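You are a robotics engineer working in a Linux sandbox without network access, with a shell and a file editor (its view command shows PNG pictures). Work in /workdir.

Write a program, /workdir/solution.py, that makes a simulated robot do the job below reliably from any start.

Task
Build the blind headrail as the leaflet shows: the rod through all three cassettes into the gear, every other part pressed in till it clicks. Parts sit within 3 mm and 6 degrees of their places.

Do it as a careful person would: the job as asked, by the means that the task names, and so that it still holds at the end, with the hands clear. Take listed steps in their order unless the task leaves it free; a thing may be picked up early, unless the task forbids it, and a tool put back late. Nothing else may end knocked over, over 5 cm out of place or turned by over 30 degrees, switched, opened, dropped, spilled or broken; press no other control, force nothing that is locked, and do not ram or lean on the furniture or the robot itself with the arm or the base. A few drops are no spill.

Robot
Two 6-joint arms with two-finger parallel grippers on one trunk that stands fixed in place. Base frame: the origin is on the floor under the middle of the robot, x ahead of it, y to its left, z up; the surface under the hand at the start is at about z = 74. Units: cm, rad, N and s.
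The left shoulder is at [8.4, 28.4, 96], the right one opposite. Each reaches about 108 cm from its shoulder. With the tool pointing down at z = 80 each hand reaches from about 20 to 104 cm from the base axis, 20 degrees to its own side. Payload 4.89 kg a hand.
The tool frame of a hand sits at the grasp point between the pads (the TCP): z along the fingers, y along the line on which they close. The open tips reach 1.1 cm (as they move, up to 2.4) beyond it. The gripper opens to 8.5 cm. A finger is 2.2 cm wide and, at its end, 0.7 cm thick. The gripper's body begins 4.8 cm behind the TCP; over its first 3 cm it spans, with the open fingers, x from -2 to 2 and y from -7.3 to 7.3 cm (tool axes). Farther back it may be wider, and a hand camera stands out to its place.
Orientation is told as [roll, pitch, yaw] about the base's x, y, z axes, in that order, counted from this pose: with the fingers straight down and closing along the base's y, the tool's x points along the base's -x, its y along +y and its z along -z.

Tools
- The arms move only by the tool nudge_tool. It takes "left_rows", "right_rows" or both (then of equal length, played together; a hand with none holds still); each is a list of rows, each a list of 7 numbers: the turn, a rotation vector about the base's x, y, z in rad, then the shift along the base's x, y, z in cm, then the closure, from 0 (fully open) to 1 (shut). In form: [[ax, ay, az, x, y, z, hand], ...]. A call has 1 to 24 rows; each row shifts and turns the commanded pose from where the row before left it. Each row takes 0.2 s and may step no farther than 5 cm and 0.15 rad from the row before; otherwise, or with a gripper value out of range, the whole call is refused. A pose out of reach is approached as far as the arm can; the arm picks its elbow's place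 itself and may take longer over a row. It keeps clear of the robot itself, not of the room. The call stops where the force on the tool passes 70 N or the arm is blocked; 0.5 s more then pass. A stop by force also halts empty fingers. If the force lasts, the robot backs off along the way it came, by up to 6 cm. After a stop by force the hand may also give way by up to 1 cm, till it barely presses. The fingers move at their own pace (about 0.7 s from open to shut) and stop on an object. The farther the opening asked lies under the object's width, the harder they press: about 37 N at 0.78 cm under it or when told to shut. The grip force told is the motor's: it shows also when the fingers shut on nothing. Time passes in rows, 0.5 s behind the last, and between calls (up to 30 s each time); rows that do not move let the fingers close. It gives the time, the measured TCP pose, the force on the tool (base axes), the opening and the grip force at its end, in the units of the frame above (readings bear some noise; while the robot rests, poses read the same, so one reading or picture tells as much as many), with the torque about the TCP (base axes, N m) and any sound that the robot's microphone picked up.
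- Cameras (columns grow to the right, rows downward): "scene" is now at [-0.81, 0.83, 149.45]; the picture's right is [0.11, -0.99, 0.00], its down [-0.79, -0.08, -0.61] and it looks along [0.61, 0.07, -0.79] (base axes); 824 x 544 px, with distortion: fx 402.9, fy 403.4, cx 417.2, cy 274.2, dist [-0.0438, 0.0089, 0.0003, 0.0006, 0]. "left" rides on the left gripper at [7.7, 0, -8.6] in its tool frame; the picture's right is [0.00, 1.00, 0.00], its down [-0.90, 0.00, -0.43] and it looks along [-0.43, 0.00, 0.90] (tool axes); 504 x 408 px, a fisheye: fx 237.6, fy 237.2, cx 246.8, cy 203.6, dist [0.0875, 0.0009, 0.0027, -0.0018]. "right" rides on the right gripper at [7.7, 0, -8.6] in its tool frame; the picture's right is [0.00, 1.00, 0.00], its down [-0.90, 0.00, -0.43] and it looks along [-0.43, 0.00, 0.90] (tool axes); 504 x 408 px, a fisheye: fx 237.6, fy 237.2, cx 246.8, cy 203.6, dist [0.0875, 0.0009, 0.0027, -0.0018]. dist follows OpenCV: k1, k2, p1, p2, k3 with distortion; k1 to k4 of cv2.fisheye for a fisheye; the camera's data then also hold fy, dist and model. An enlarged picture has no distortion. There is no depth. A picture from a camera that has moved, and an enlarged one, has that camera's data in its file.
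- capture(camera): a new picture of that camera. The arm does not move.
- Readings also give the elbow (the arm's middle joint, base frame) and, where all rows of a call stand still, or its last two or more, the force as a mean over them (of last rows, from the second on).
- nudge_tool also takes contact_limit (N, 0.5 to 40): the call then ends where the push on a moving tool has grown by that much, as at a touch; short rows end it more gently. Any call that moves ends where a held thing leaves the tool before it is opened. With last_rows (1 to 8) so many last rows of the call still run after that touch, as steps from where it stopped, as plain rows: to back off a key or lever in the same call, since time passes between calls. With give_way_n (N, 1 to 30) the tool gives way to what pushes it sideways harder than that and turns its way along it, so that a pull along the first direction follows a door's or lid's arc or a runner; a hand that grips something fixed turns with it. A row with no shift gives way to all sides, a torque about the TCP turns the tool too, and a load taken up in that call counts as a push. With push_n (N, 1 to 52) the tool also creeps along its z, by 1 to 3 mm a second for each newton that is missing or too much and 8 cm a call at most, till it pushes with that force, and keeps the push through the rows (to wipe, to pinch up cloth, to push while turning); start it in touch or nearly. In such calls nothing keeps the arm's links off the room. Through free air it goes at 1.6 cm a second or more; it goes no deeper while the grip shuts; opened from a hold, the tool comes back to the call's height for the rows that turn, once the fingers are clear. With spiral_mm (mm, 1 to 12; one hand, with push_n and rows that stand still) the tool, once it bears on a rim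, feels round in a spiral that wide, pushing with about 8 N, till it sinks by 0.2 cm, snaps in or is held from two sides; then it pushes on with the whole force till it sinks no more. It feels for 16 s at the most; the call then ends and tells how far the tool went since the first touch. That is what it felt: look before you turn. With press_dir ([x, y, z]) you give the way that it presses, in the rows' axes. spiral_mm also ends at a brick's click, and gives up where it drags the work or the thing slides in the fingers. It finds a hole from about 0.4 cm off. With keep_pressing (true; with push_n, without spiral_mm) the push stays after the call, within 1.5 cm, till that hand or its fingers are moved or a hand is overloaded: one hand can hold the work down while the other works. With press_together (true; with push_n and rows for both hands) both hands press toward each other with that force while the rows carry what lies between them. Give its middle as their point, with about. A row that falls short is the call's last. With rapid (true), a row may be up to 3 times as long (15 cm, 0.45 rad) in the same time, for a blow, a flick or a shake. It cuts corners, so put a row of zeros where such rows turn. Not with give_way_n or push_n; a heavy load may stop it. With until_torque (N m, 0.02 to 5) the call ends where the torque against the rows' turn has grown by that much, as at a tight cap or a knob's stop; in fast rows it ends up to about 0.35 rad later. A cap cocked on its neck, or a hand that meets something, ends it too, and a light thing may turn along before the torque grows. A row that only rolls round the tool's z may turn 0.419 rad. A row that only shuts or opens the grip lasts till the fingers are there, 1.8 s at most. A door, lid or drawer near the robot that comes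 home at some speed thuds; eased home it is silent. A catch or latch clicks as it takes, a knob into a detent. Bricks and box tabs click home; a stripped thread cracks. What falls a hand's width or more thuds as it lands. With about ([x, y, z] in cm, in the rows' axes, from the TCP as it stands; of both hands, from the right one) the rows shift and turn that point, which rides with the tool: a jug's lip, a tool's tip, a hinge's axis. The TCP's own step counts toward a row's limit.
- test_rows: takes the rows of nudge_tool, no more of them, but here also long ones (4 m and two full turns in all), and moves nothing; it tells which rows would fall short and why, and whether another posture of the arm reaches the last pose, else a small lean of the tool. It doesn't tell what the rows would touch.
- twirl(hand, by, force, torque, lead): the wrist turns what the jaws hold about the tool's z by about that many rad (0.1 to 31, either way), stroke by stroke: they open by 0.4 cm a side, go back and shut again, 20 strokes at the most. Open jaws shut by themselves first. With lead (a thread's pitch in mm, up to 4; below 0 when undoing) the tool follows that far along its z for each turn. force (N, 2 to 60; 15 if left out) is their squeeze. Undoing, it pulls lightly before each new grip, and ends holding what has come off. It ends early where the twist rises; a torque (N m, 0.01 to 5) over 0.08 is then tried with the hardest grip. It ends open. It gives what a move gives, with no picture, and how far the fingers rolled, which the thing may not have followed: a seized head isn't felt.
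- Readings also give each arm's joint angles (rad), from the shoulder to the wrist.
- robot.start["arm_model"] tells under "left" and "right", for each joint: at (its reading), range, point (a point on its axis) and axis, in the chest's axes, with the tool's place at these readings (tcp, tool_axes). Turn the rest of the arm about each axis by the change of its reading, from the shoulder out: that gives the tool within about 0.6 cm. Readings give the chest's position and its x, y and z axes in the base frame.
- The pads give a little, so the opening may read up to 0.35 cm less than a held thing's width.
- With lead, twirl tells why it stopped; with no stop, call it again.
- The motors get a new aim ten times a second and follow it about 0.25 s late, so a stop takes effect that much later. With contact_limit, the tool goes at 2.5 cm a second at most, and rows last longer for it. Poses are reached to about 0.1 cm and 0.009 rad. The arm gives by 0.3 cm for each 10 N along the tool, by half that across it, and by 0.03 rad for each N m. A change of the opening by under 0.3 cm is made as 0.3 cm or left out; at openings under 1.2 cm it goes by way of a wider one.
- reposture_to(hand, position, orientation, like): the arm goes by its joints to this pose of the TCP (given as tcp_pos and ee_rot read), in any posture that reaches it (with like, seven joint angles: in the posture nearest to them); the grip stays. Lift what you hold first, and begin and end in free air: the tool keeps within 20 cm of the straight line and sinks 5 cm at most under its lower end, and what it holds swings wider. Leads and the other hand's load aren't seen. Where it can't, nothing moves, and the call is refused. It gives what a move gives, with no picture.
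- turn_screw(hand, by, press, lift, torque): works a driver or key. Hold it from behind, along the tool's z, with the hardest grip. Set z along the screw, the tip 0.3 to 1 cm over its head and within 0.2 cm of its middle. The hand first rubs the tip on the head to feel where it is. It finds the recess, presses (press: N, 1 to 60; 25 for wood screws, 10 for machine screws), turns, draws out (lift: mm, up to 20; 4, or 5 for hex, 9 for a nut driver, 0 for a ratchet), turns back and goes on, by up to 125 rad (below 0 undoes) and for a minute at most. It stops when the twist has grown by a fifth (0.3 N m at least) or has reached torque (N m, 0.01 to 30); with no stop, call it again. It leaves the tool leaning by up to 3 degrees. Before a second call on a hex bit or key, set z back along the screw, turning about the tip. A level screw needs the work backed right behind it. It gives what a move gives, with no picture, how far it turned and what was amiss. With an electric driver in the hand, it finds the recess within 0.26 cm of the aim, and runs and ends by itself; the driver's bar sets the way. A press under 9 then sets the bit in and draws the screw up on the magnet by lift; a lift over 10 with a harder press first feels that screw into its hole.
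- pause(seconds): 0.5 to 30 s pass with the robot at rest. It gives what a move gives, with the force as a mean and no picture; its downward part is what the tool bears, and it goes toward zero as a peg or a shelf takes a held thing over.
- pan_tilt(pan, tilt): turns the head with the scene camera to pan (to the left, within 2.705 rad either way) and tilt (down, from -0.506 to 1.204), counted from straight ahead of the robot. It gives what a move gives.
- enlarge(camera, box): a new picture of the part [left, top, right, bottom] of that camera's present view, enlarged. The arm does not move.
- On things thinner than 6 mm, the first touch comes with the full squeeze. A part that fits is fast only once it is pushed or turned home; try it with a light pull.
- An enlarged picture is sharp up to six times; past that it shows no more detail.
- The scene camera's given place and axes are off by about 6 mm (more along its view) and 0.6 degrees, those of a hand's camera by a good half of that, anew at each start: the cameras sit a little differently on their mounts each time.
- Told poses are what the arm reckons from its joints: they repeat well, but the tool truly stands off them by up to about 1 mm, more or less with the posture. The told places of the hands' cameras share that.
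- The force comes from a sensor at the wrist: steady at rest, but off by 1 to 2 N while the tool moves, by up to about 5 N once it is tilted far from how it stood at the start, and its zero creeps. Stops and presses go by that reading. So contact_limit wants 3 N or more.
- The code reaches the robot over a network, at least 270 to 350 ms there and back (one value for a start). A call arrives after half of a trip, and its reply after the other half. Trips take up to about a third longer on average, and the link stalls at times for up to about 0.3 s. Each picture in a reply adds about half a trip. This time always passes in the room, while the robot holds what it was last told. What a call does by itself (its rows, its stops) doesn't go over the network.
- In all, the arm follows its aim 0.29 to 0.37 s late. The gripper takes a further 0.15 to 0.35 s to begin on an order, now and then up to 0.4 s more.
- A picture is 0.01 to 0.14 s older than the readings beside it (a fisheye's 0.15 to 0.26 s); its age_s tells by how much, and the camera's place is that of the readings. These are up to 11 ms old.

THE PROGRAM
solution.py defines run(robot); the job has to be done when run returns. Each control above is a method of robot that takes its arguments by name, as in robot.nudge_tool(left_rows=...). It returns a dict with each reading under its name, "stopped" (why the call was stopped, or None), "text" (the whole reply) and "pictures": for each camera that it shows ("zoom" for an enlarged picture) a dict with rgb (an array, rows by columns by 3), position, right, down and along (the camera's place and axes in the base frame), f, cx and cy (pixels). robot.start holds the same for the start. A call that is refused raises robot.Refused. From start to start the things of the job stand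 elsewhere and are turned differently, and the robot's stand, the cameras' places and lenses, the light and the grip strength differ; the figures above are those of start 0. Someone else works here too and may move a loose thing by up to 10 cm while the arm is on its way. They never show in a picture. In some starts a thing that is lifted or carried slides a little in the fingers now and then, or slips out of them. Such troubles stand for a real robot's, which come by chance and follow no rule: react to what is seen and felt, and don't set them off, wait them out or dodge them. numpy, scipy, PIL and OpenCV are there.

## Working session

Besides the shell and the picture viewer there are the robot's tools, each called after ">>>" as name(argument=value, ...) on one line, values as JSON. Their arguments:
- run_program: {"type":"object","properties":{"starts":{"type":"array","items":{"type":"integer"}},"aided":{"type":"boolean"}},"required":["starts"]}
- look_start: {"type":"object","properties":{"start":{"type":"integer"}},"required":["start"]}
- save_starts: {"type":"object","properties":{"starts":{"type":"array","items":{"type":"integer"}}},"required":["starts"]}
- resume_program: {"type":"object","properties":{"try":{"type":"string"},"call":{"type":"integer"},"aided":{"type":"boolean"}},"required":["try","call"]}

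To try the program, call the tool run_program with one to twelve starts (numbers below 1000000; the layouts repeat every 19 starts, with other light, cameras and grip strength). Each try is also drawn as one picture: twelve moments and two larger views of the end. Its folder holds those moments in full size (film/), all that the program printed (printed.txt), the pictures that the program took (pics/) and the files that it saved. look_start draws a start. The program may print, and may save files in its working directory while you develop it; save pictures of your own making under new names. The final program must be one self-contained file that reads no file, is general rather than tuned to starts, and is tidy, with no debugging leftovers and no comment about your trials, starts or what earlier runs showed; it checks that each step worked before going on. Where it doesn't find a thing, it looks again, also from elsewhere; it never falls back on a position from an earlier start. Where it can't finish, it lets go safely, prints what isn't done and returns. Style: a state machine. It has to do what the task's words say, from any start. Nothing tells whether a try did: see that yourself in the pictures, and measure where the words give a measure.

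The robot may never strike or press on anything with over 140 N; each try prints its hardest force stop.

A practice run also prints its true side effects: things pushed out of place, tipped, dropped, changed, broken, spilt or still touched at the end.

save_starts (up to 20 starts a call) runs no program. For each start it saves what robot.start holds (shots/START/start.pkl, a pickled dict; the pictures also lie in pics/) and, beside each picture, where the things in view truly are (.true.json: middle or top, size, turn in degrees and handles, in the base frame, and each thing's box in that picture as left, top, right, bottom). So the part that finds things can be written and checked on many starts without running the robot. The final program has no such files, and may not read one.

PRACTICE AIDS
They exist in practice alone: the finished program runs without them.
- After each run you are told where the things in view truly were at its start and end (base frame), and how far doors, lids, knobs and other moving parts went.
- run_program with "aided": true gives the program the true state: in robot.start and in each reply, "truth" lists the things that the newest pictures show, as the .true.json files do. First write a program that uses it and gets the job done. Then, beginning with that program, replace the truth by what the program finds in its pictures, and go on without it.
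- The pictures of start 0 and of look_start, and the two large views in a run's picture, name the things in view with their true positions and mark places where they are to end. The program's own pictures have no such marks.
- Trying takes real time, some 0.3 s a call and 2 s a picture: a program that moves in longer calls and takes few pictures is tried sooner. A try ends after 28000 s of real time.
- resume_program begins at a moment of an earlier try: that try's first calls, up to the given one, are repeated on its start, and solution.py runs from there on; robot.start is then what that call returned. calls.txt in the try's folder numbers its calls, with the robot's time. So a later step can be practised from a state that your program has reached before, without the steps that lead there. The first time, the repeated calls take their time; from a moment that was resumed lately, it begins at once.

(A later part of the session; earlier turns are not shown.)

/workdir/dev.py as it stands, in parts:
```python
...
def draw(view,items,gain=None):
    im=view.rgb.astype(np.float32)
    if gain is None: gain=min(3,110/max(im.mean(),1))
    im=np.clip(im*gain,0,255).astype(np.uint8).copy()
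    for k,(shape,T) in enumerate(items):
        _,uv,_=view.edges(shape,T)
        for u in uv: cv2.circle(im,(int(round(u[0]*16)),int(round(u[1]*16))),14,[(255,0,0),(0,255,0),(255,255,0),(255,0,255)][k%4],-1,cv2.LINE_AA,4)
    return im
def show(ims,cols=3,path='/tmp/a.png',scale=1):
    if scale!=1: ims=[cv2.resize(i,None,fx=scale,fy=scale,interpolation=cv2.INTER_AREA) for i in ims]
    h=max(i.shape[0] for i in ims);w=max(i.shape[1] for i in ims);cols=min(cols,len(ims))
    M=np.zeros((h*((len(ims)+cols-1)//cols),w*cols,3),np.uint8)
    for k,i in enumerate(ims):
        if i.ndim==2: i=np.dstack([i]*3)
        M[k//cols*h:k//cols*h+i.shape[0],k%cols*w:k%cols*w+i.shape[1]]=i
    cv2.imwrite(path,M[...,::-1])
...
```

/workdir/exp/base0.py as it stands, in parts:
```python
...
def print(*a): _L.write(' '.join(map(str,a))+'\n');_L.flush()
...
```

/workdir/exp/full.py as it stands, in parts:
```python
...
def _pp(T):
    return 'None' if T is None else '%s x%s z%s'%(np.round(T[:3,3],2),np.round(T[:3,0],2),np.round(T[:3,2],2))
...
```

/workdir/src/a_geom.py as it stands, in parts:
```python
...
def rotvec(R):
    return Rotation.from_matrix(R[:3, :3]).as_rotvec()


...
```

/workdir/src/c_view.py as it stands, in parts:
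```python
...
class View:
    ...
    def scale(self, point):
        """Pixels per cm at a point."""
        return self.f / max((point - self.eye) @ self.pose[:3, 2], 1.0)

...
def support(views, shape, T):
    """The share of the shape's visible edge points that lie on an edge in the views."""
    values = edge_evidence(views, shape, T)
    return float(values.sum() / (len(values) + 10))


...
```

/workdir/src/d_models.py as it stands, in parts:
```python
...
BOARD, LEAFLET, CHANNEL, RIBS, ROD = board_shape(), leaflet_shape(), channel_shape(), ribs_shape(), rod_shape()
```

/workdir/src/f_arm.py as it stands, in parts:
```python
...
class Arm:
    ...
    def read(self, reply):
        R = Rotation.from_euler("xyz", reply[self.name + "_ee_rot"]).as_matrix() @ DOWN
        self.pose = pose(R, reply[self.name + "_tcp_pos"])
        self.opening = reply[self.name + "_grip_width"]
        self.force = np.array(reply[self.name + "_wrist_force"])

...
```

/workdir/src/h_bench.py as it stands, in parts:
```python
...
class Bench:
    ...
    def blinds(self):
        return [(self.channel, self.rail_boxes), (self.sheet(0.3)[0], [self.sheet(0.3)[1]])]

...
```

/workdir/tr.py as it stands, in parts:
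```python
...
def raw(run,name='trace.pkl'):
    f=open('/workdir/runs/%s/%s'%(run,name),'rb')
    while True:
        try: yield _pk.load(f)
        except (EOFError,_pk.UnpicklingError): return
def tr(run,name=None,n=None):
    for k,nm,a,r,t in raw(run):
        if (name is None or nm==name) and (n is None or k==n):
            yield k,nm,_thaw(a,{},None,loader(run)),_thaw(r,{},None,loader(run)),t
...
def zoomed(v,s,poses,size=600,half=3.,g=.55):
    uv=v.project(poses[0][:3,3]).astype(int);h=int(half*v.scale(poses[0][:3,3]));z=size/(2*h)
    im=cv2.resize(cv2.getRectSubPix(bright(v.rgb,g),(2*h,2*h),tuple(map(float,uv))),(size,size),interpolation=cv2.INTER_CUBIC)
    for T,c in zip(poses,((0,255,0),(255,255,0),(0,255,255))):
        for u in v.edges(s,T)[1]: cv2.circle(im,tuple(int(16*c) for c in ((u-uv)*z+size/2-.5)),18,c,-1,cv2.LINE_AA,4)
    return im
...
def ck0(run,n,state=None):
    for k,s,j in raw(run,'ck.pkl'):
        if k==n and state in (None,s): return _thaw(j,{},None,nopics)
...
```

View /workdir/runs/025_start111/film.png

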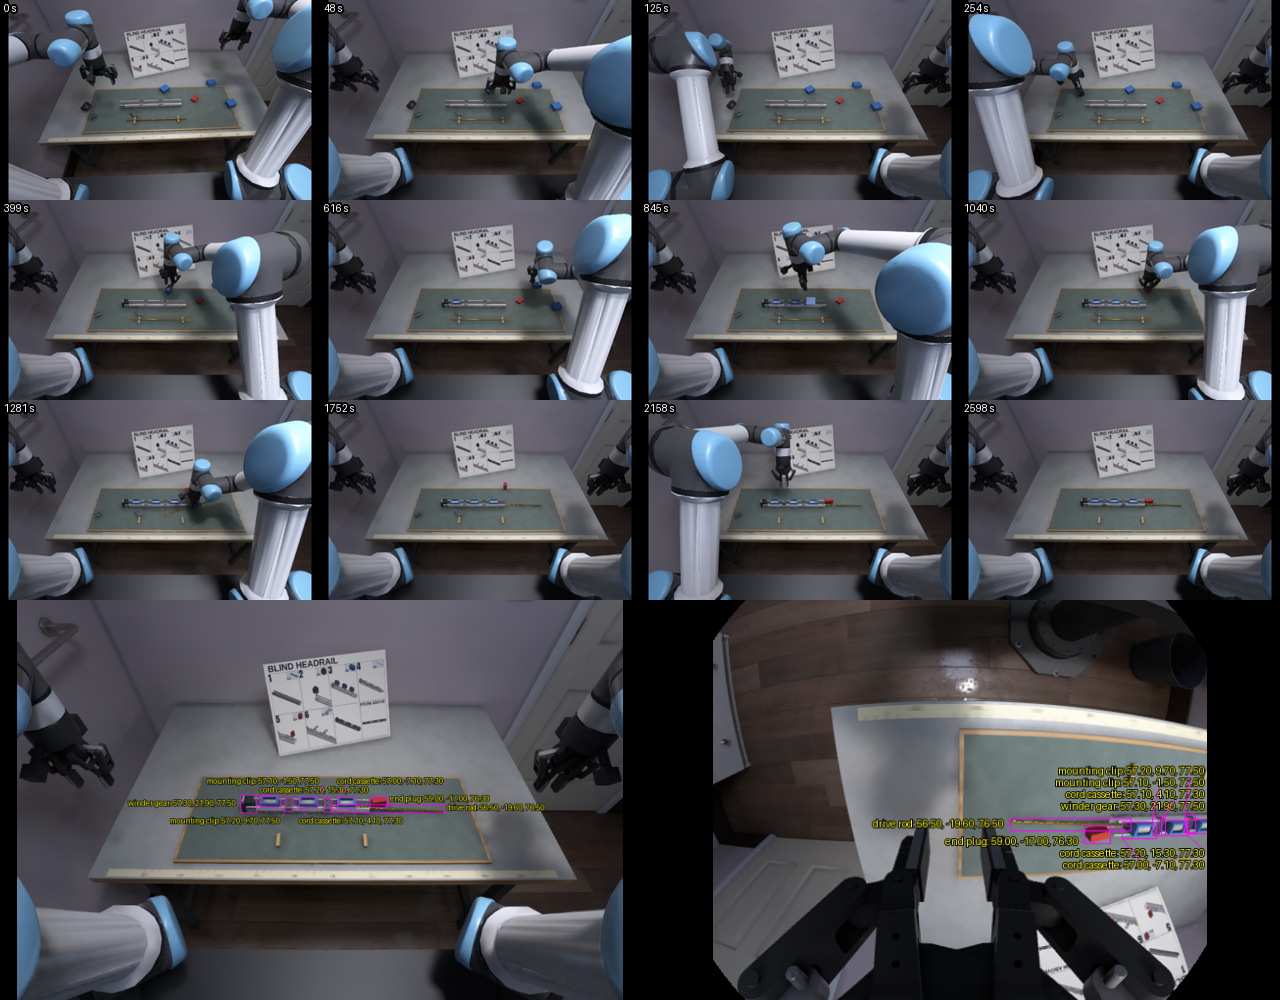

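```bash
cd /workdir && awk '/^== FEED_ROD call 715/{c=1} /^== RECOVER call 762/{exit} c' runs/025_start111/out.txt | grep -v enlarge | cut -c1-175 | head -48
```

```text
== FEED_ROD call 715 t 1298.9 real 1501 rod 
   [716] t=1302.0 r 11  [57.58, -17.89, 84.63] [0.002, 0.005, -1.538] F [-0.2, -0.5, 0.0] w 0.49 g 40.9  
  > find_rail 0.2s sup 0.88 marks 0.75 moved [-0.16 -0.11  0.06] -1.12deg TRUE d=[ 0.11 -0.04  0.05] yaw -89.0 tilt 0
  > find_held_rod 0.3s sup 0.63 0.47 moved [-0.    0.04  0.  ] [-0.    0.   -0.02] TRUE d=[ 0.04 -0.05 -0.01] yaw -88.0 tilt 90
   [719] t=1306.6 r 11  [57.35, -32.45, 84.76] [0.003, 0.0, -1.564] F [-0.2, 0.2, -0.1] w 0.49 g 41.2  
   [720] t=1309.4 r 9 5 [57.23, -32.33, 81.2] [0.003, 0.0, -1.564] F [-0.1, 0.2, -0.2] w 0.49 g 41.4  
   [721] t=1311.6 r 6 5 [57.22, -32.35, 79.13] [0.003, 0.0, -1.564] F [0.1, -0.6, -0.2] w 0.49 g 42.1  
  > find_held_rod 0.3s sup 0.46 0.84 moved [-0.01  0.06  0.56] [-0.77 -0.01 -0.03] TRUE d=[-0.    0.04  0.51] yaw -89.0 tilt 90
   [724] t=1315.1 r 6 5 [57.22, -31.97, 78.59] [0.003, 0.016, -1.555] F [-0.4, -0.2, 0.3] w 0.49 g 41.0  
   [725] t=1317.4 r 6 5 [57.38, -31.33, 78.49] [0.003, 0.016, -1.555] F [-0.5, -0.4, 0.3] w 0.49 g 41.5  
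   [726] t=1321.2 r 14 5 [57.38, -29.42, 78.46] [0.003, 0.018, -1.553] F [-0.1, 0.0, 0.0] w 0.49 g 41.7  
   [727] t=1325.6 r 17 8 [57.36, -26.36, 78.52] [0.003, 0.016, -1.553] F [-0.1, -1.0, -0.1] w 0.49 g 41.1  
   [728] t=1328.4 r 17 8 [57.38, -24.98, 78.6] [0.003, 0.014, -1.553] F [-0.5, 2.7, 0.0] w 0.49 g 41.0 CONTACT 
   [729] t=1330.2 r 17 8 [57.32, -24.7, 78.6] [0.003, 0.016, -1.553] F [-0.2, 1.7, 1.5] w 0.49 g 41.4 CONTACT 
   [730] t=1331.9 r 17 8 [57.3, -24.43, 78.6] [0.003, 0.016, -1.555] F [-0.2, 3.7, 1.1] w 0.49 g 41.3 CONTACT 
   [731] t=1333.7 r 17 8 [57.26, -24.22, 78.6] [0.003, 0.018, -1.555] F [-0.2, 4.0, 0.6] w 0.49 g 40.7 CONTACT 
   [732] t=1336.1 r 3  [57.26, -24.22, 78.6] [0.003, 0.018, -1.555] F [-0.1, 0.1, 0.2] w 2.0 g 0.0  
   [733] t=1338.5 r 7  [57.27, -24.32, 82.54] [0.003, 0.018, -1.555] F [-0.4, 0.0, 0.3] w 2.0 g 0.1  
== PUSH_ROD call 733 t 1338.5 real 1576 rod 
   [734] t=1340.6 r 3  [57.27, -24.32, 82.54] [0.003, 0.018, -1.555] F [-0.5, 0.1, 0.1] w 4.0 g 0.0  
   [736] t=1343.1 r 6  [57.54, -39.8, 83.18] [-0.002, 0.003, -1.555] F [-0.1, 0.2, 0.8] w 4.0 g 0.1  
  > slide_rod 0.0s [-0.01  0.25  0.  ] TRUE d=[-0.03  0.24  0.46] yaw -89.0 tilt 90
   [738] t=1345.7 r 3  [57.54, -39.78, 83.17] [-0.002, 0.003, -1.555] F [-0.3, 0.1, 0.6] w 0.0 g 35.0  
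   [739] t=1348.0 r 6 5 [57.29, -38.74, 81.17] [-0.002, 0.003, -1.555] F [-0.3, -0.3, 0.9] w 0.0 g 35.6  
   [740] t=1350.3 r 7 5 [57.38, -38.76, 78.66] [-0.002, 0.003, -1.555] F [-0.1, -0.3, 0.7] w 0.0 g 35.4  
   [741] t=1356.1 r 24 8 [57.37, -31.77, 78.69] [-0.002, 0.002, -1.555] F [-0.6, -2.4, 3.2] w 0.0 g 34.8  
   [742] t=1358.6 r 24 8 [57.41, -29.9, 78.76] [-0.002, 0.003, -1.555] F [-0.6, -0.2, 1.0] w 0.0 g 34.9 CONTACT 
   [743] t=1360.2 r 3  [57.44, -30.39, 78.71] [-0.002, 0.003, -1.555] F [-0.5, 1.2, 3.9] w 0.0 g 33.4  
   [744] t=1362.5 r 7  [57.35, -30.48, 82.67] [-0.002, 0.003, -1.555] F [-0.4, 0.2, 0.8] w 0.0 g 35.2  
   [745] t=1364.7 r 3  [57.35, -30.48, 82.67] [-0.002, 0.003, -1.555] F [-0.6, 0.6, 0.5] w 4.0 g 0.0  
   [747] t=1366.5 r 2  [57.35, -31.27, 83.29] [-0.002, 0.003, -1.555] F [-0.3, 0.0, 0.6] w 4.0 g 0.1  
  > slide_rod 0.0s [ 0.05 -3.    0.  ] TRUE d=[-0.2   4.9   0.35] yaw -89.0 tilt 90
   [749] t=1369.4 r 3  [57.35, -31.36, 83.29] [-0.002, 0.003, -1.555] F [-0.5, 0.2, 0.2] w 0.0 g 35.3  
   [750] t=1372.0 r 8 5 [57.27, -33.78, 81.16] [-0.002, 0.003, -1.555] F [-0.2, 0.7, 0.8] w 0.0 g 34.9  
   [751] t=1374.3 r 7 5 [57.3, -33.75, 78.66] [-0.002, 0.003, -1.555] F [-0.7, 0.0, 1.0] w 0.0 g 35.4  
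   [752] t=1380.1 r 24 14 [57.37, -26.88, 78.85] [0.0, 0.002, -1.555] F [0.2, -2.0, 4.5] w 0.0 g 34.1  
   [753] t=1382.7 r 10 14 [57.33, -24.76, 78.92] [0.0, 0.007, -1.554] F [-0.7, 2.6, 6.7] w 0.0 g 34.0 CONTACT 
   [754] t=1384.3 r 3  [57.33, -25.31, 78.88] [0.0, 0.007, -1.555] F [-0.2, 2.1, 6.5] w 0.0 g 33.7  
   [755] t=1386.7 r 7  [57.35, -25.39, 82.68] [-0.002, 0.004, -1.555] F [-0.2, 0.2, 0.5] w 0.0 g 35.3  
   [756] t=1389.1 r 3  [57.35, -25.38, 82.67] [-0.002, 0.004, -1.555] F [-0.4, -0.1, 0.3] w 4.0 g 0.1  
   [758] t=1390.8 r 2  [57.34, -26.34, 83.3] [-0.002, 0.004, -1.555] F [0.6, 0.3, 0.6] w 4.0 g 0.1  
  > slide_rod 0.0s [ 0.05 -3.    0.  ] TRUE d=[-0.28  9.94  0.35] yaw -89.0 tilt 90
   [760] t=1393.5 r 3  [57.34, -26.33, 83.29] [-0.002, 0.004, -1.555] F [0.2, 0.3, 0.7] w 0.0 g 35.1  
   [761] t=1396.0 r 8 5 [57.21, -28.55, 81.16] [-0.002, 0.004, -1.555] F [-0.2, 0.7, 0.7] w 0.0 g 35.2  
   [762] t=1398.5 r 7 5 [57.3, -28.51, 78.8] [-0.002, 0.004, -1.555] F [0.0, 0.8, 1.7] w 0.0 g 35.7 CONTACT 
PRINT PUSH_ROD: the fingers don't get behind the rod
```

```bash
cd /workdir && awk '/^== INSPECT_ROD call 753/{c=1} /^== RECOVER call 825/{exit} c' runs/025_start107/out.txt | grep -v enlarge | awk '/^== FEED_ROD/{d=1} d || !/^   \[/' | cut -c1-175 | head -58
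```

```text
== INSPECT_ROD call 753 t 1373.4 real 1532 rod 
  > place_rod 0.7s [ 66.33 -18.62  75.15] x[0.03 1.   0.  ] z[0. 0. 1.] sup 0.82 TRUE d=[ 0.03 -0.02 -0.35] yaw -91.0 tilt 1
== PICK_ROD call 759 t 1385.8 real 1539 rod 
  > find_again 0.0s rod sup 0.87 moved [ 0.02 -0.   -0.  ] 0.2deg TRUE d=[ 0.06 -0.02 -0.35] yaw -91.0 tilt 1
== HOLD_CHANNEL call 770 t 1408.4 real 1556 rod 
  > find_rail 0.3s sup 0.86 marks 0.70 moved [-0.39  0.02 -0.  ] 0.69deg TRUE d=[-0.01 -0.07 -0.  ] yaw -90.0 tilt 0
== FEED_ROD call 776 t 1421.1 real 1569 rod 
   [777] t=1424.2 r 11  [66.28, -7.65, 84.73] [-0.002, 0.01, -1.58] F [0.0, -0.3, -0.6] w 0.49 g 37.3  
  > find_rail 0.2s sup 0.93 marks 0.62 moved [ 0.36 -0.    0.02] -0.59deg TRUE d=[0.35 0.03 0.01] yaw -90.0 tilt 0
  > find_held_rod 0.3s sup 0.42 0.90 moved [0.07 0.02 0.09] [ 1.82 -0.03  0.03] TRUE d=[ 0.06  0.02 -0.21] yaw -90.0 tilt 1
   [780] t=1428.8 r 11  [66.2, -21.98, 84.76] [0.0, -0.03, -1.587] F [0.0, 0.2, -0.2] w 0.49 g 37.3  
   [781] t=1431.3 r 8 5 [66.17, -21.9, 81.23] [0.0, -0.028, -1.587] F [0.1, -0.1, 0.1] w 0.49 g 36.9  
   [782] t=1433.4 r 6 5 [66.18, -21.91, 79.16] [0.0, -0.028, -1.587] F [-0.1, -0.2, -0.2] w 0.49 g 37.2  
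  > find_held_rod 0.3s sup 0.57 0.92 moved [ 0.06 -0.31 -0.31] [-0.62  0.   -0.05] TRUE d=[ 0.15 -0.3  -0.4 ] yaw -91.0 tilt 1
   [785] t=1437.0 r 7 5 [66.09, -21.17, 79.5] [0.0, -0.012, -1.586] F [0.0, -0.6, -0.3] w 0.49 g 37.5  
   [786] t=1439.1 r 6 5 [66.13, -20.5, 79.34] [0.0, -0.012, -1.586] F [0.3, -0.6, -0.2] w 0.49 g 37.7  
   [787] t=1442.8 r 14 5 [66.15, -18.72, 79.38] [0.0, -0.014, -1.585] F [0.1, -0.2, -0.3] w 0.49 g 37.2  
   [788] t=1446.9 r 16 8 [66.16, -15.72, 79.35] [0.0, -0.012, -1.585] F [-0.2, -0.3, -0.5] w 0.49 g 37.3  
   [789] t=1451.2 r 17 8 [66.1, -12.69, 79.39] [0.0, -0.016, -1.585] F [0.4, -0.9, -1.3] w 0.49 g 37.6  
   [790] t=1455.5 r 17 8 [66.28, -9.59, 79.35] [0.0, -0.014, -1.585] F [-0.4, -0.5, -0.8] w 0.49 g 37.3  
   [791] t=1457.7 r 17 8 [66.27, -8.93, 79.33] [0.0, -0.014, -1.585] F [-0.2, 0.0, -1.0] w 0.49 g 37.6 CONTACT 
   [792] t=1459.5 r 15 8 [66.32, -8.62, 79.32] [0.0, -0.014, -1.585] F [-0.2, 0.1, -1.0] w 0.49 g 37.5 CONTACT 
   [793] t=1461.2 r 14 8 [66.39, -8.39, 79.34] [0.0, -0.014, -1.585] F [-0.3, -0.6, -1.0] w 0.49 g 37.6 CONTACT 
   [794] t=1463.0 r 13 8 [66.34, -8.19, 79.31] [0.0, -0.014, -1.585] F [0.0, 0.1, -1.7] w 0.49 g 37.6 CONTACT 
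   [795] t=1464.9 r 3  [66.35, -8.22, 79.41] [0.0, -0.016, -1.585] F [0.1, -0.1, 0.2] w 2.0 g 0.1  
   [796] t=1467.2 r 7  [66.26, -8.23, 83.37] [0.0, -0.016, -1.585] F [-0.2, -0.1, -0.2] w 2.0 g 0.1  
== PUSH_ROD call 796 t 1467.2 real 1651 rod 
   [797] t=1469.1 r 3  [66.27, -8.23, 83.36] [0.0, -0.016, -1.585] F [-0.1, -0.1, -0.2] w 4.0 g 0.1  
   [799] t=1471.5 r 6  [66.3, -24.21, 83.14] [0.002, 0.0, -1.585] F [0.0, 0.0, 0.6] w 4.0 g 0.1  
  > slide_rod 0.0s [0.   0.15 0.  ] TRUE d=[0.1  0.12 0.08] yaw -90.0 tilt 2
   [801] t=1474.1 r 3  [66.3, -24.22, 83.13] [0.002, -0.002, -1.585] F [0.3, -0.2, 0.6] w 0.0 g 32.4  
   [802] t=1476.2 r 6 5 [66.22, -23.42, 81.16] [0.002, -0.002, -1.585] F [-0.2, -0.3, 0.4] w 0.0 g 32.0  
   [803] t=1478.5 r 7 5 [66.25, -23.32, 78.66] [0.002, -0.002, -1.585] F [-0.2, 0.0, 0.8] w 0.0 g 32.2  
   [804] t=1481.7 r 24 8 [66.23, -20.28, 78.72] [0.002, 0.0, -1.583] F [0.2, 0.3, 1.3] w 0.0 g 31.2 CONTACT 
   [805] t=1483.2 r 3  [66.25, -20.88, 78.67] [0.002, 0.0, -1.585] F [0.1, 1.1, 3.0] w 0.0 g 29.7  
   [806] t=1485.5 r 7  [66.2, -20.9, 82.65] [0.002, -0.002, -1.585] F [0.0, -0.3, -0.1] w 0.0 g 32.4  
   [807] t=1487.7 r 3  [66.21, -20.9, 82.64] [0.002, -0.002, -1.585] F [-0.1, -0.3, 0.0] w 4.0 g 0.1  
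   [809] t=1489.3 r 2  [66.2, -21.77, 83.28] [0.002, -0.002, -1.585] F [0.0, 0.0, 0.5] w 4.0 g 0.0  
  > slide_rod 0.0s [-0.02 -2.15  0.  ] TRUE d=[0.15 0.27 0.25] yaw -90.0 tilt 2
   [811] t=1492.0 r 3  [66.2, -21.75, 83.28] [0.002, -0.002, -1.585] F [-0.1, 0.1, 0.4] w 0.0 g 32.0  
   [812] t=1494.4 r 7 5 [66.23, -23.19, 81.12] [0.002, -0.002, -1.585] F [-0.1, -0.1, 0.7] w 0.0 g 32.4  
   [813] t=1496.5 r 6 5 [66.25, -23.06, 78.66] [0.002, -0.002, -1.585] F [-0.1, -0.4, 0.7] w 0.0 g 32.3  
   [814] t=1502.2 r 24 14 [66.26, -16.22, 78.81] [0.002, -0.002, -1.583] F [0.2, -3.1, 5.1] w 0.0 g 30.4  
   [815] t=1504.9 r 9 14 [66.35, -13.86, 78.88] [0.003, -0.002, -1.583] F [0.1, -3.0, 5.5] w 0.0 g 29.2  
   [816] t=1508.9 r 23 14 [66.38, -9.75, 79.04] [0.002, 0.002, -1.583] F [-0.1, 0.7, 2.8] w 0.0 g 30.6 CONTACT 
   [817] t=1510.4 r 3  [66.35, -10.23, 79.04] [0.002, 0.0, -1.583] F [0.4, 1.1, 3.3] w 0.0 g 29.6  
   [818] t=1512.7 r 7  [66.4, -10.32, 82.91] [0.002, -0.002, -1.585] F [-0.1, -0.3, 0.1] w 0.0 g 31.9  
   [819] t=1515.0 r 3  [66.41, -10.32, 82.9] [0.002, -0.002, -1.585] F [-0.1, -0.4, 0.1] w 4.0 g 0.0  
   [821] t=1516.6 r 2  [66.44, -11.23, 83.54] [0.002, -0.002, -1.585] F [0.0, -0.1, 0.1] w 4.0 g 0.0  
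  > slide_rod 0.0s [-0.03 -3.    0.  ] TRUE d=[0.26 9.85 0.25] yaw -90.0 tilt 2
   [823] t=1519.2 r 3  [66.43, -11.21, 83.53] [0.002, -0.002, -1.585] F [-0.1, 0.0, 0.3] w 0.0 g 31.9  
   [824] t=1521.8 r 8 5 [66.34, -13.65, 81.22] [0.002, -0.002, -1.585] F [-0.1, -0.1, 0.7] w 0.0 g 31.9  
   [825] t=1524.1 r 7 5 [66.35, -13.54, 78.97] [0.002, -0.002, -1.585] F [0.0, -0.4, 1.4] w 0.0 g 30.0 CONTACT 
PRINT PUSH_ROD: the fingers don't get behind the rod
```

```bash
cd /workdir && awk '/^== INSPECT_ROD call 690/{c=1} /^== SURVEY call 73/{exit} c' runs/025_start108/out.txt | grep -v enlarge | awk '/^== FEED_ROD/{d=1} d || !/^   \[/' | cut -c1-200 | head -36
```

```text
== INSPECT_ROD call 690 t 1374.9 real 1615 rod 
  > place_rod 0.7s [ 46.22 -28.6   75.51] x[0.   1.   0.01] z[ 0.   -0.01  1.  ] sup 0.84 TRUE d=[0.02 0.1  0.01] yaw -90.0 tilt 1
== PICK_ROD call 696 t 1388.2 real 1622 rod 
  > find_again 0.0s rod sup 0.82 moved [ 0.01  0.   -0.  ] 0.3deg TRUE d=[0.03 0.1  0.01] yaw -90.0 tilt 1
== HOLD_CHANNEL call 707 t 1412.7 real 1640 rod 
  > find_rail 0.2s sup 0.86 marks 0.73 moved [ 0.01  0.01 -0.03] 0.34deg TRUE d=[ 0.01 -0.01 -0.03] yaw -90.0 tilt 0
== FEED_ROD call 713 t 1425.6 real 1655 rod 
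   [714] t=1428.8 r 11  [46.37, -17.79, 84.36] [-0.002, -0.002, -1.574] F [1.2, 0.1, -1.1] w 0.47 g 34.5  
  > find_rail 0.2s sup 0.94 marks 0.70 moved [0.06 0.02 0.1 ] -0.54deg TRUE d=[0.07 0.01 0.1 ] yaw -91.0 tilt 0
  > find_held_rod 0.3s sup 0.67 0.75 moved [ 0.   -0.14 -0.  ] [ 0.    0.   -0.03] TRUE d=[-0.04 -0.02  0.07] yaw -90.0 tilt 0
   [717] t=1433.7 r 11  [46.09, -31.92, 84.49] [-0.003, 0.0, -1.58] F [1.6, 1.3, 0.1] w 0.47 g 34.2  
   [718] t=1436.4 r 8 5 [46.05, -31.91, 81.01] [-0.002, 0.0, -1.58] F [0.5, 0.4, -0.7] w 0.47 g 34.4  
   [719] t=1438.6 r 6 5 [46.13, -31.94, 78.94] [-0.002, 0.0, -1.58] F [0.4, 0.5, -1.2] w 0.47 g 34.1  
  > find_held_rod 0.3s sup 0.56 0.51 moved [0.02 1.85 0.01] [ 0.    0.   -0.01] TRUE d=[0.03 1.77 0.06] yaw -91.0 tilt 1
   [722] t=1443.1 r 11 5 [46.21, -33.2, 78.91] [-0.002, 0.002, -1.58] F [1.1, 1.1, -0.3] w 0.0 g 29.6 stopped in row 11 (right hand): the held thing left the tool; the commanded pose is now the measur
   [723] t=1444.5 r 2  [46.1, -33.29, 79.0] [-0.003, 0.002, -1.58] F [1.0, 0.8, -0.7] w 0.0 g 29.8  
   [724] t=1446.0 r 2 5 [46.2, -33.26, 79.11] [-0.002, 0.002, -1.58] F [1.0, 1.5, -0.1] w 0.0 g 29.9  
   [725] t=1448.0 r 5 5 [46.22, -32.7, 79.1] [-0.003, 0.002, -1.58] F [0.5, 0.6, -0.9] w 0.0 g 29.5  
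   [726] t=1451.8 r 14 5 [46.18, -30.68, 79.11] [-0.003, 0.002, -1.58] F [0.2, 0.6, -0.4] w 0.0 g 29.7  
   [727] t=1456.2 r 17 8 [46.17, -27.69, 79.13] [-0.003, 0.002, -1.58] F [1.1, 0.4, 0.1] w 0.0 g 30.1  
PRINT FEED_ROD: the right hand doesn't hold what it should
== RECOVER call 727 t 1456.2 real 1712 rod 
   [728] t=1457.9 r 3  [46.17, -27.69, 79.13] [-0.002, 0.002, -1.58] F [0.7, 0.3, 0.1] w 0.0 g 29.7  
   [729] t=1459.9 r 3  [46.17, -27.69, 79.13] [-0.002, 0.002, -1.58] F [0.8, -0.1, 0.0] w 1.21 g 0.0  
   [730] t=1462.3 r 7  [46.18, -27.71, 83.13] [-0.002, 0.002, -1.58] F [0.9, 0.4, -1.6] w 1.21 g 0.0  
   [731] t=1464.2 r 4  [46.18, -27.69, 87.13] [-0.003, 0.002, -1.582] F [0.5, 0.7, -0.9] w 1.21 g 0.1  
   [732] t=1466.3 l 3  [46.51, 17.73, 79.01] [0.0, 0.004, 1.564] F [0.7, -0.9, -1.3] w 4.84 g 0.0  
   [733] t=1468.9 l 8  [46.46, 17.76, 85.06] [0.0, 0.004, 1.564] F [0.6, -0.4, -1.4] w 4.84 g 0.0  
```

```bash
cd /workdir && cat > /tmp/v2.py <<'E'
exec(open('/workdir/tr.py').read())
ims=[]
for run,n in (('025_start111',723),('025_start107',784)):
    for k,nm,a,r,t in tr(run,'find_held_rod',n):
        own,scene,T=a
        rod=[x for x in t if 'rod' in x['name']][0];ch=[x for x in t if 'channel' in x['name']][0]
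        print(run,k,'true rod',rod['centre'],'est',r[:3,3],'exp',T[:3,3],'ch',ch['centre'],ch['yaw'],'scene shift',(scene.pose-scene.told)[:3,3],scene.scale(T[:3,3]))
        C=scene.blinds[-1][0];print('channel est',_pp(C))
        j=ck0(run,[kk for kk,s,_ in raw(run,'ck.pkl') if s=='FEED_ROD' and kk<n][-1],'FEED_ROD')
        print('head corr',j.head.correction[:3,3],np.degrees(rotvec(j.head.correction)),'applied shift',(scene.pose-scene.told@j.head.correction)[:3,3])
        scene.blinds.pop()
        im=draw(scene,[(ROD,T),(ROD,r),(j.bench.rail,C)]);ims.append(im);print(im.shape)
show(ims,1)
E
python3 /tmp/v2.py
```

```text
025_start111 723 true rod [57.2, -28.8, 76.9] est [ 57.197 -28.764  77.405] exp [ 57.21 -28.82  76.85] ch [56.6, 3.1, 76.6] -89.0 scene shift [-0.594 -0.768  0.157] 17.74726210852801
channel est [56.71  3.06 74.95] x[ 0.02 -1.    0.  ] z[0. 0. 1.]
head corr [ 0.691  0.349 -0.492] [-0.044 -0.133 -0.738] applied shift [-0.013 -0.078 -0.   ]
(543, 824, 3)
025_start107 784 true rod [66.2, -18.6, 76.9] est [ 66.349 -18.903  76.502] exp [ 66.294 -18.593  76.817] ch [66.3, 13.4, 76.6] -90.0 scene shift [-0.123  1.11   0.806] 17.7869838293727
channel est [66.65 13.33 74.91] x[-0.01 -1.   -0.  ] z[ 0. -0.  1.]
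head corr [-1.122 -0.443 -0.681] [-0.072 -0.141  0.329] applied shift [-0.033 -0.011 -0.   ]
(543, 824, 3)
```

View /tmp/a.png

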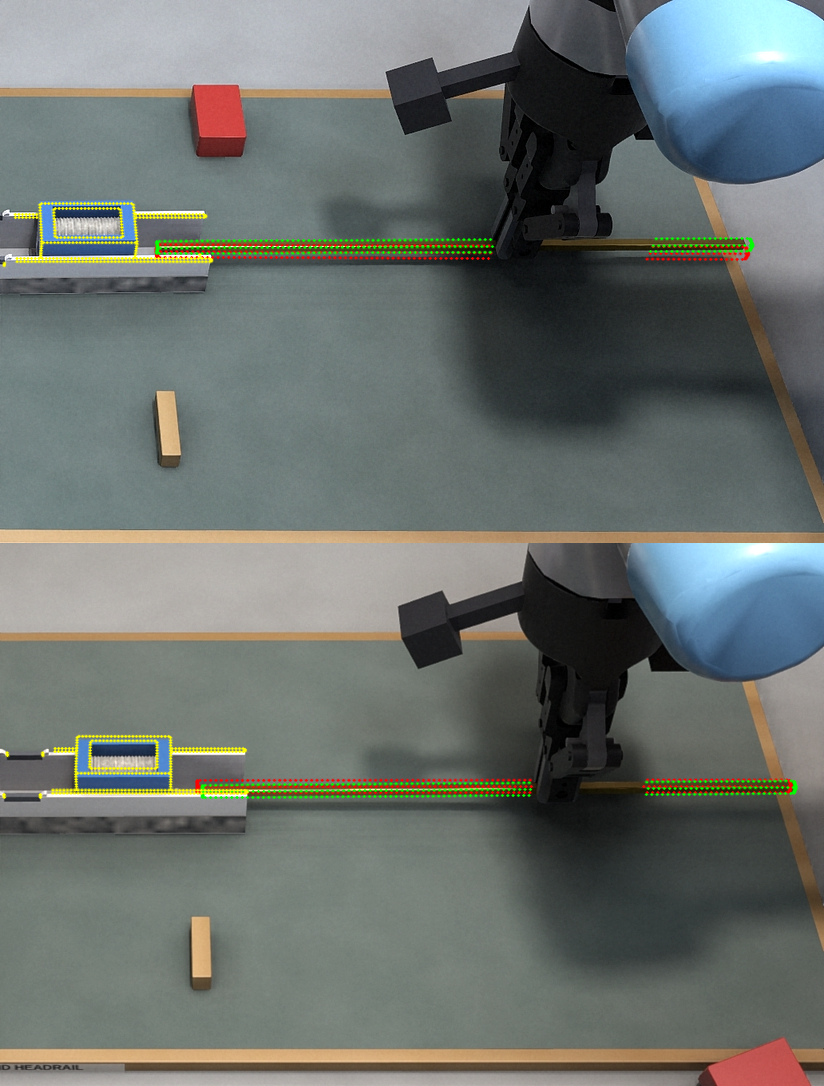

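```bash
cd /workdir
cat > /tmp/v3.py <<'E'
exec(open('/workdir/tr.py').read())
ims=[]
for run,lo,hi in (('025_start103',737,743),('025_start103',879,885),('025_start104',681,704),('025_start104',717,734),('025_start104',747,781)):
    L=[(k,a,r,t) for k,nm,a,r,t in tr(run,'way_up') if lo<=k<=hi]
    for k,a,r,t in L[-1:]:
        V,kind,T=a
        c=min([x for x in t if 'clip' in x['name']],key=lambda x:np.linalg.norm(x['centre']-T[:3,3]))
        ch=[x for x in t if 'channel' in x['name']][0]
        print(run,k,len(V),_pp(r[0]),round(support(V,kind.shape,r[0]),2),c['centre'],c['yaw'],c['tilt'],ch['centre'])
        for v in V[:2]: ims.append(zoomed(v,kind.shape,[r[0]],400,4.))
        if len(V)<2: ims.append(ims[-1]*0)
show(ims,4)
E
python3 /tmp/v3.py; awk '/^== FOLLOW_LEAD call 681/{c=1} /^== INSERT/{if(c)exit} c' runs/025_start104/out.txt | grep -v '^   \[' | cut -c1-190 | grep -v "SURVEY\|CHOOSE\|RECOVER\|find_parts" | head -70
```

```text
025_start103 743 2 [50.94 18.52 75.51] x[-0.42  0.91  0.  ] z[-0.01  0.   -1.  ] 0.75 [50.9, 18.4, 75.7] -65.0 180 [56.6, 13.2, 76.6]
025_start103 885 2 [57.3   5.87 78.74] x[0.3  0.92 0.27] z[ 0.49  0.09 -0.87] 0.72 [57.2, 5.8, 78.8] -108.0 150 [56.6, 13.2, 76.6]
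025_start104 704 3 [55.48  8.95 76.68] x[-0.22  0.97  0.12] z[0.61 0.04 0.79] 0.5 [55.8, 9.2, 77.0] -76.0 33 [56.5, 3.1, 76.6]
025_start104 734 3 [57.37 -2.82 76.35] x[-0.05  0.    1.  ] z[-1.    0.01 -0.05] 0.55 [55.8, 9.2, 77.0] -76.0 33 [56.5, 3.1, 76.6]
025_start104 767 3 [56.43 17.27 76.67] x[-0.09  0.05  1.  ] z[-0.   -1.    0.05] 0.53 [55.8, 9.2, 77.0] -76.0 33 [56.5, 3.1, 76.6]
== FOLLOW_LEAD call 681 t 1290.5 real 1552 clip [51.7  32.75 75.69] x[0.99 0.13 0.  ] z[-0. -0.  1.]
  > find_near 0.2s clip 90 [0.5, 0.45, 0.35, 0.27]
  > find_near 13.4s clip 9216 [0.73, 0.57, 0.58, 0.54]
  > way_up 0.0s clip sure inf sup 0.74 [56.53  6.95 81.19] x[-0.97 -0.03 -0.26] z[-0.    1.   -0.08] TRUE d=[ 0.73 -2.25  4.19] yaw -76.0 tilt 33
  > find_near 0.1s clip 90 [0.54]
  > find_near 13.6s clip 9216 [0.57, 0.48, 0.47, 0.4]
  > way_up 0.0s clip sure inf sup 0.52 [55.52  6.43 76.62] x[0.   1.   0.01] z[ 1.   -0.   -0.05] TRUE d=[-0.28 -2.77 -0.38] yaw -76.0 tilt 33
  > find_near 0.2s clip 90 [0.4, 0.34, 0.3, 0.0]
  > find_near 14.0s clip 9216 [0.6, 0.61, 0.46, 0.51]
  > way_up 0.0s clip sure inf sup 0.60 [56.56  6.44 76.49] x[-0.01 -0.16  0.99] z[ 0.   -0.99 -0.16] TRUE d=[ 0.76 -2.76 -0.51] yaw -76.0 tilt 33
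== PICK call 690 t 1341.2 real 1623 clip [56.56  6.44 76.49] x[-0.01 -0.16  0.99] z[ 0.   -0.99 -0.16]
  > find_again 0.0s clip sup 0.25 moved [-0.25  0.02 -0.  ] 0.4deg TRUE d=[ 0.51 -2.73 -0.52] yaw -76.0 tilt 33
== INSPECT call 694 t 1366.0 real 1640 clip [56.56  6.44 76.49] x[-0.01 -0.16  0.99] z[ 0.   -0.99 -0.16]
  > find_near 0.1s clip 90 [0.1, 0.03]
  > find_near 9.2s clip 9216 [0.57, 0.47, 0.45, 0.42]
  > way_up 0.0s clip sure inf sup 0.50 [56.15  7.94 78.5 ] x[-0.74  0.   -0.68] z[ 0.61  0.44 -0.66] TRUE d=[ 0.35 -1.26  1.5 ] yaw -76.0 tilt 33
  > find_near 0.1s clip 90 [0.56, 0.37, 0.0, 0.13]
  > find_near 9.3s clip 9216 [0.59, 0.55, 0.45, 0.41]
  > find_near 0.1s clip 90 [0.54, 0.43, 0.39, 0.22]
  > find_near 9.1s clip 9216 [0.74, 0.61, 0.62, 0.64]
  > way_up 0.0s clip sure inf sup 0.50 [55.48  8.95 76.68] x[-0.22  0.97  0.12] z[0.61 0.04 0.79] TRUE d=[-0.32 -0.25 -0.32] yaw -76.0 tilt 33
== PICK call 704 t 1403.2 real 1693 clip [55.48  8.95 76.68] x[-0.22  0.97  0.12] z[0.61 0.04 0.79]
PRINT PICK: the hand can't get at the clip
  > changes 0.3s [[(45.0), (56.0)]]
== FOLLOW_LEAD call 717 t 1431.5 real 1722 clip [55.48  8.95 76.68] x[-0.22  0.97  0.12] z[0.61 0.04 0.79]
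  > find_near 0.1s clip 90 []
  > find_near 13.3s clip 9216 [0.47, 0.39, 0.39, 0.36]
  > find_near 0.1s clip 90 []
  > find_near 13.8s clip 9216 [0.46, 0.43, 0.42, 0.42]
== FOLLOW_LEAD call 723 t 1464.6 real 1769 clip [55.48  8.95 76.68] x[-0.22  0.97  0.12] z[0.61 0.04 0.79]
  > find_near 0.1s clip 90 [0.24, 0.18, 0.08, 0.07]
  > find_near 14.0s clip 9216 [0.73, 0.6, 0.64, 0.57]
  > way_up 0.0s clip sure inf sup 0.76 [56.37 -0.65 80.68] x[ 0.97  0.03 -0.26] z[ 0.   -0.99 -0.11] TRUE d=[ 0.57 -9.85  3.68] yaw -76.0 tilt 33
  > find_near 0.2s clip 90 [0.58, 0.42, 0.18, 0.18]
  > find_near 14.1s clip 9216 [0.61, 0.63, 0.57, 0.56]
  > way_up 0.0s clip sure inf sup 0.65 [57.37 -2.81 76.35] x[-0.04 -0.01  1.  ] z[-1.    0.01 -0.04] TRUE d=[  1.57 -12.01  -0.65] yaw -76.0 tilt 33
  > find_near 0.2s clip 90 [0.14]
  > find_near 13.6s clip 9216 [0.64, 0.54, 0.39, 0.38]
  > way_up 0.0s clip sure inf sup 0.55 [57.37 -2.82 76.35] x[-0.05  0.    1.  ] z[-1.    0.01 -0.05] TRUE d=[  1.57 -12.02  -0.65] yaw -76.0 tilt 33
== PICK call 734 t 1526.2 real 1853 clip [57.37 -2.82 76.35] x[-0.05  0.    1.  ] z[-1.    0.01 -0.05]
PRINT PICK: the hand can't get at the clip
  > changes 0.3s [[(46.7), (-44.1)]]
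== FOLLOW_LEAD call 747 t 1560.9 real 1888 clip [57.37 -2.82 76.35] x[-0.05  0.    1.  ] z[-1.    0.01 -0.05]
  > find_near 0.4s clip 270 [0.53, 0.52, 0.4, 0.38]
  > find_near 13.6s clip 9216 [0.52, 0.45, 0.4, 0.38]
  > way_up 0.0s clip sure inf sup 0.52 [ 49.09 -46.44  76.46] x[ 0.   -0.99 -0.12] z[-1.   -0.   -0.03] TRUE d=[ -6.71 -55.64  -0.54] yaw -76.0 tilt 33
  > find_near 0.4s clip 270 [0.29, 0.3, 0.3]
  > find_near 13.3s clip 9216 [0.38, 0.37, 0.37, 0.34]
  > find_near 0.4s clip 270 []
  > find_near 13.4s clip 9216 [0.5, 0.49, 0.4, 0.4]
== FOLLOW_LEAD call 756 t 1610.5 real 1961 clip [57.37 -2.82 76.35] x[-0.05  0.    1.  ] z[-1.    0.01 -0.05]
  > find_near 0.1s clip 90 [0.34, 0.23, 0.04, 0.03]
  > find_near 12.6s clip 9216 [0.76, 0.68, 0.67, 0.64]
  > way_up 0.0s clip sure inf sup 0.68 [56.34 19.3  80.78] x[-0.53 -0.08  0.84] z[-0.85  0.05 -0.53] TRUE d=[ 0.54 10.1   3.78] yaw -76.0 tilt 33
  > find_near 0.1s clip 90 [0.0, 0.0, 0.0, 0.0]
  > find_near 13.4s clip 9216 [0.0, 0.0, 0.0, 0.0]
  > find_near 0.1s clip 90 [0.0, 0.0, 0.0]
  > find_near 12.6s clip 9216 [0.62, 0.52, 0.58, 0.25]
  > way_up 0.0s clip sure inf sup 0.53 [56.43 17.27 76.67] x[-0.09  0.05  1.  ] z[-0.   -1.    0.05] TRUE d=[ 0.63  8.07 -0.33] yaw -76.0 tilt 33
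== PICK call 767 t 1669.3 real 2037 clip [56.43 17.27 76.67] x[-0.09  0.05  1.  ] z[-0.   -1.    0.05]
  > find_again 0.0s clip sup 0.27 moved [ 0.08 -0.02 -0.  ] 0.4deg TRUE d=[ 0.71  8.05 -0.33] yaw -76.0 tilt 33
== INSPECT call 771 t 1694.5 real 2055 clip [56.43 17.27 76.67] x[-0.09  0.05  1.  ] z[-0.   -1.    0.05]
  > find_near 0.1s clip 90 [0.33, 0.18]
  > find_near 8.8s clip 9216 [0.41, 0.32, 0.0, 0.31]
  > find_near 0.1s clip 90 [0.41, 0.36, 0.0, 0.0]
  > find_near 9.7s clip 9216 [0.33, 0.0, 0.0, 0.0]
  > find_near 0.1s clip 90 [0.32, 0.23, 0.15]
  > find_near 9.7s clip 9216 [0.46, 0.39, 0.0, 0.0]
PRINT INSPECT: no clip shows where one was seen
  > changes 0.3s []
```

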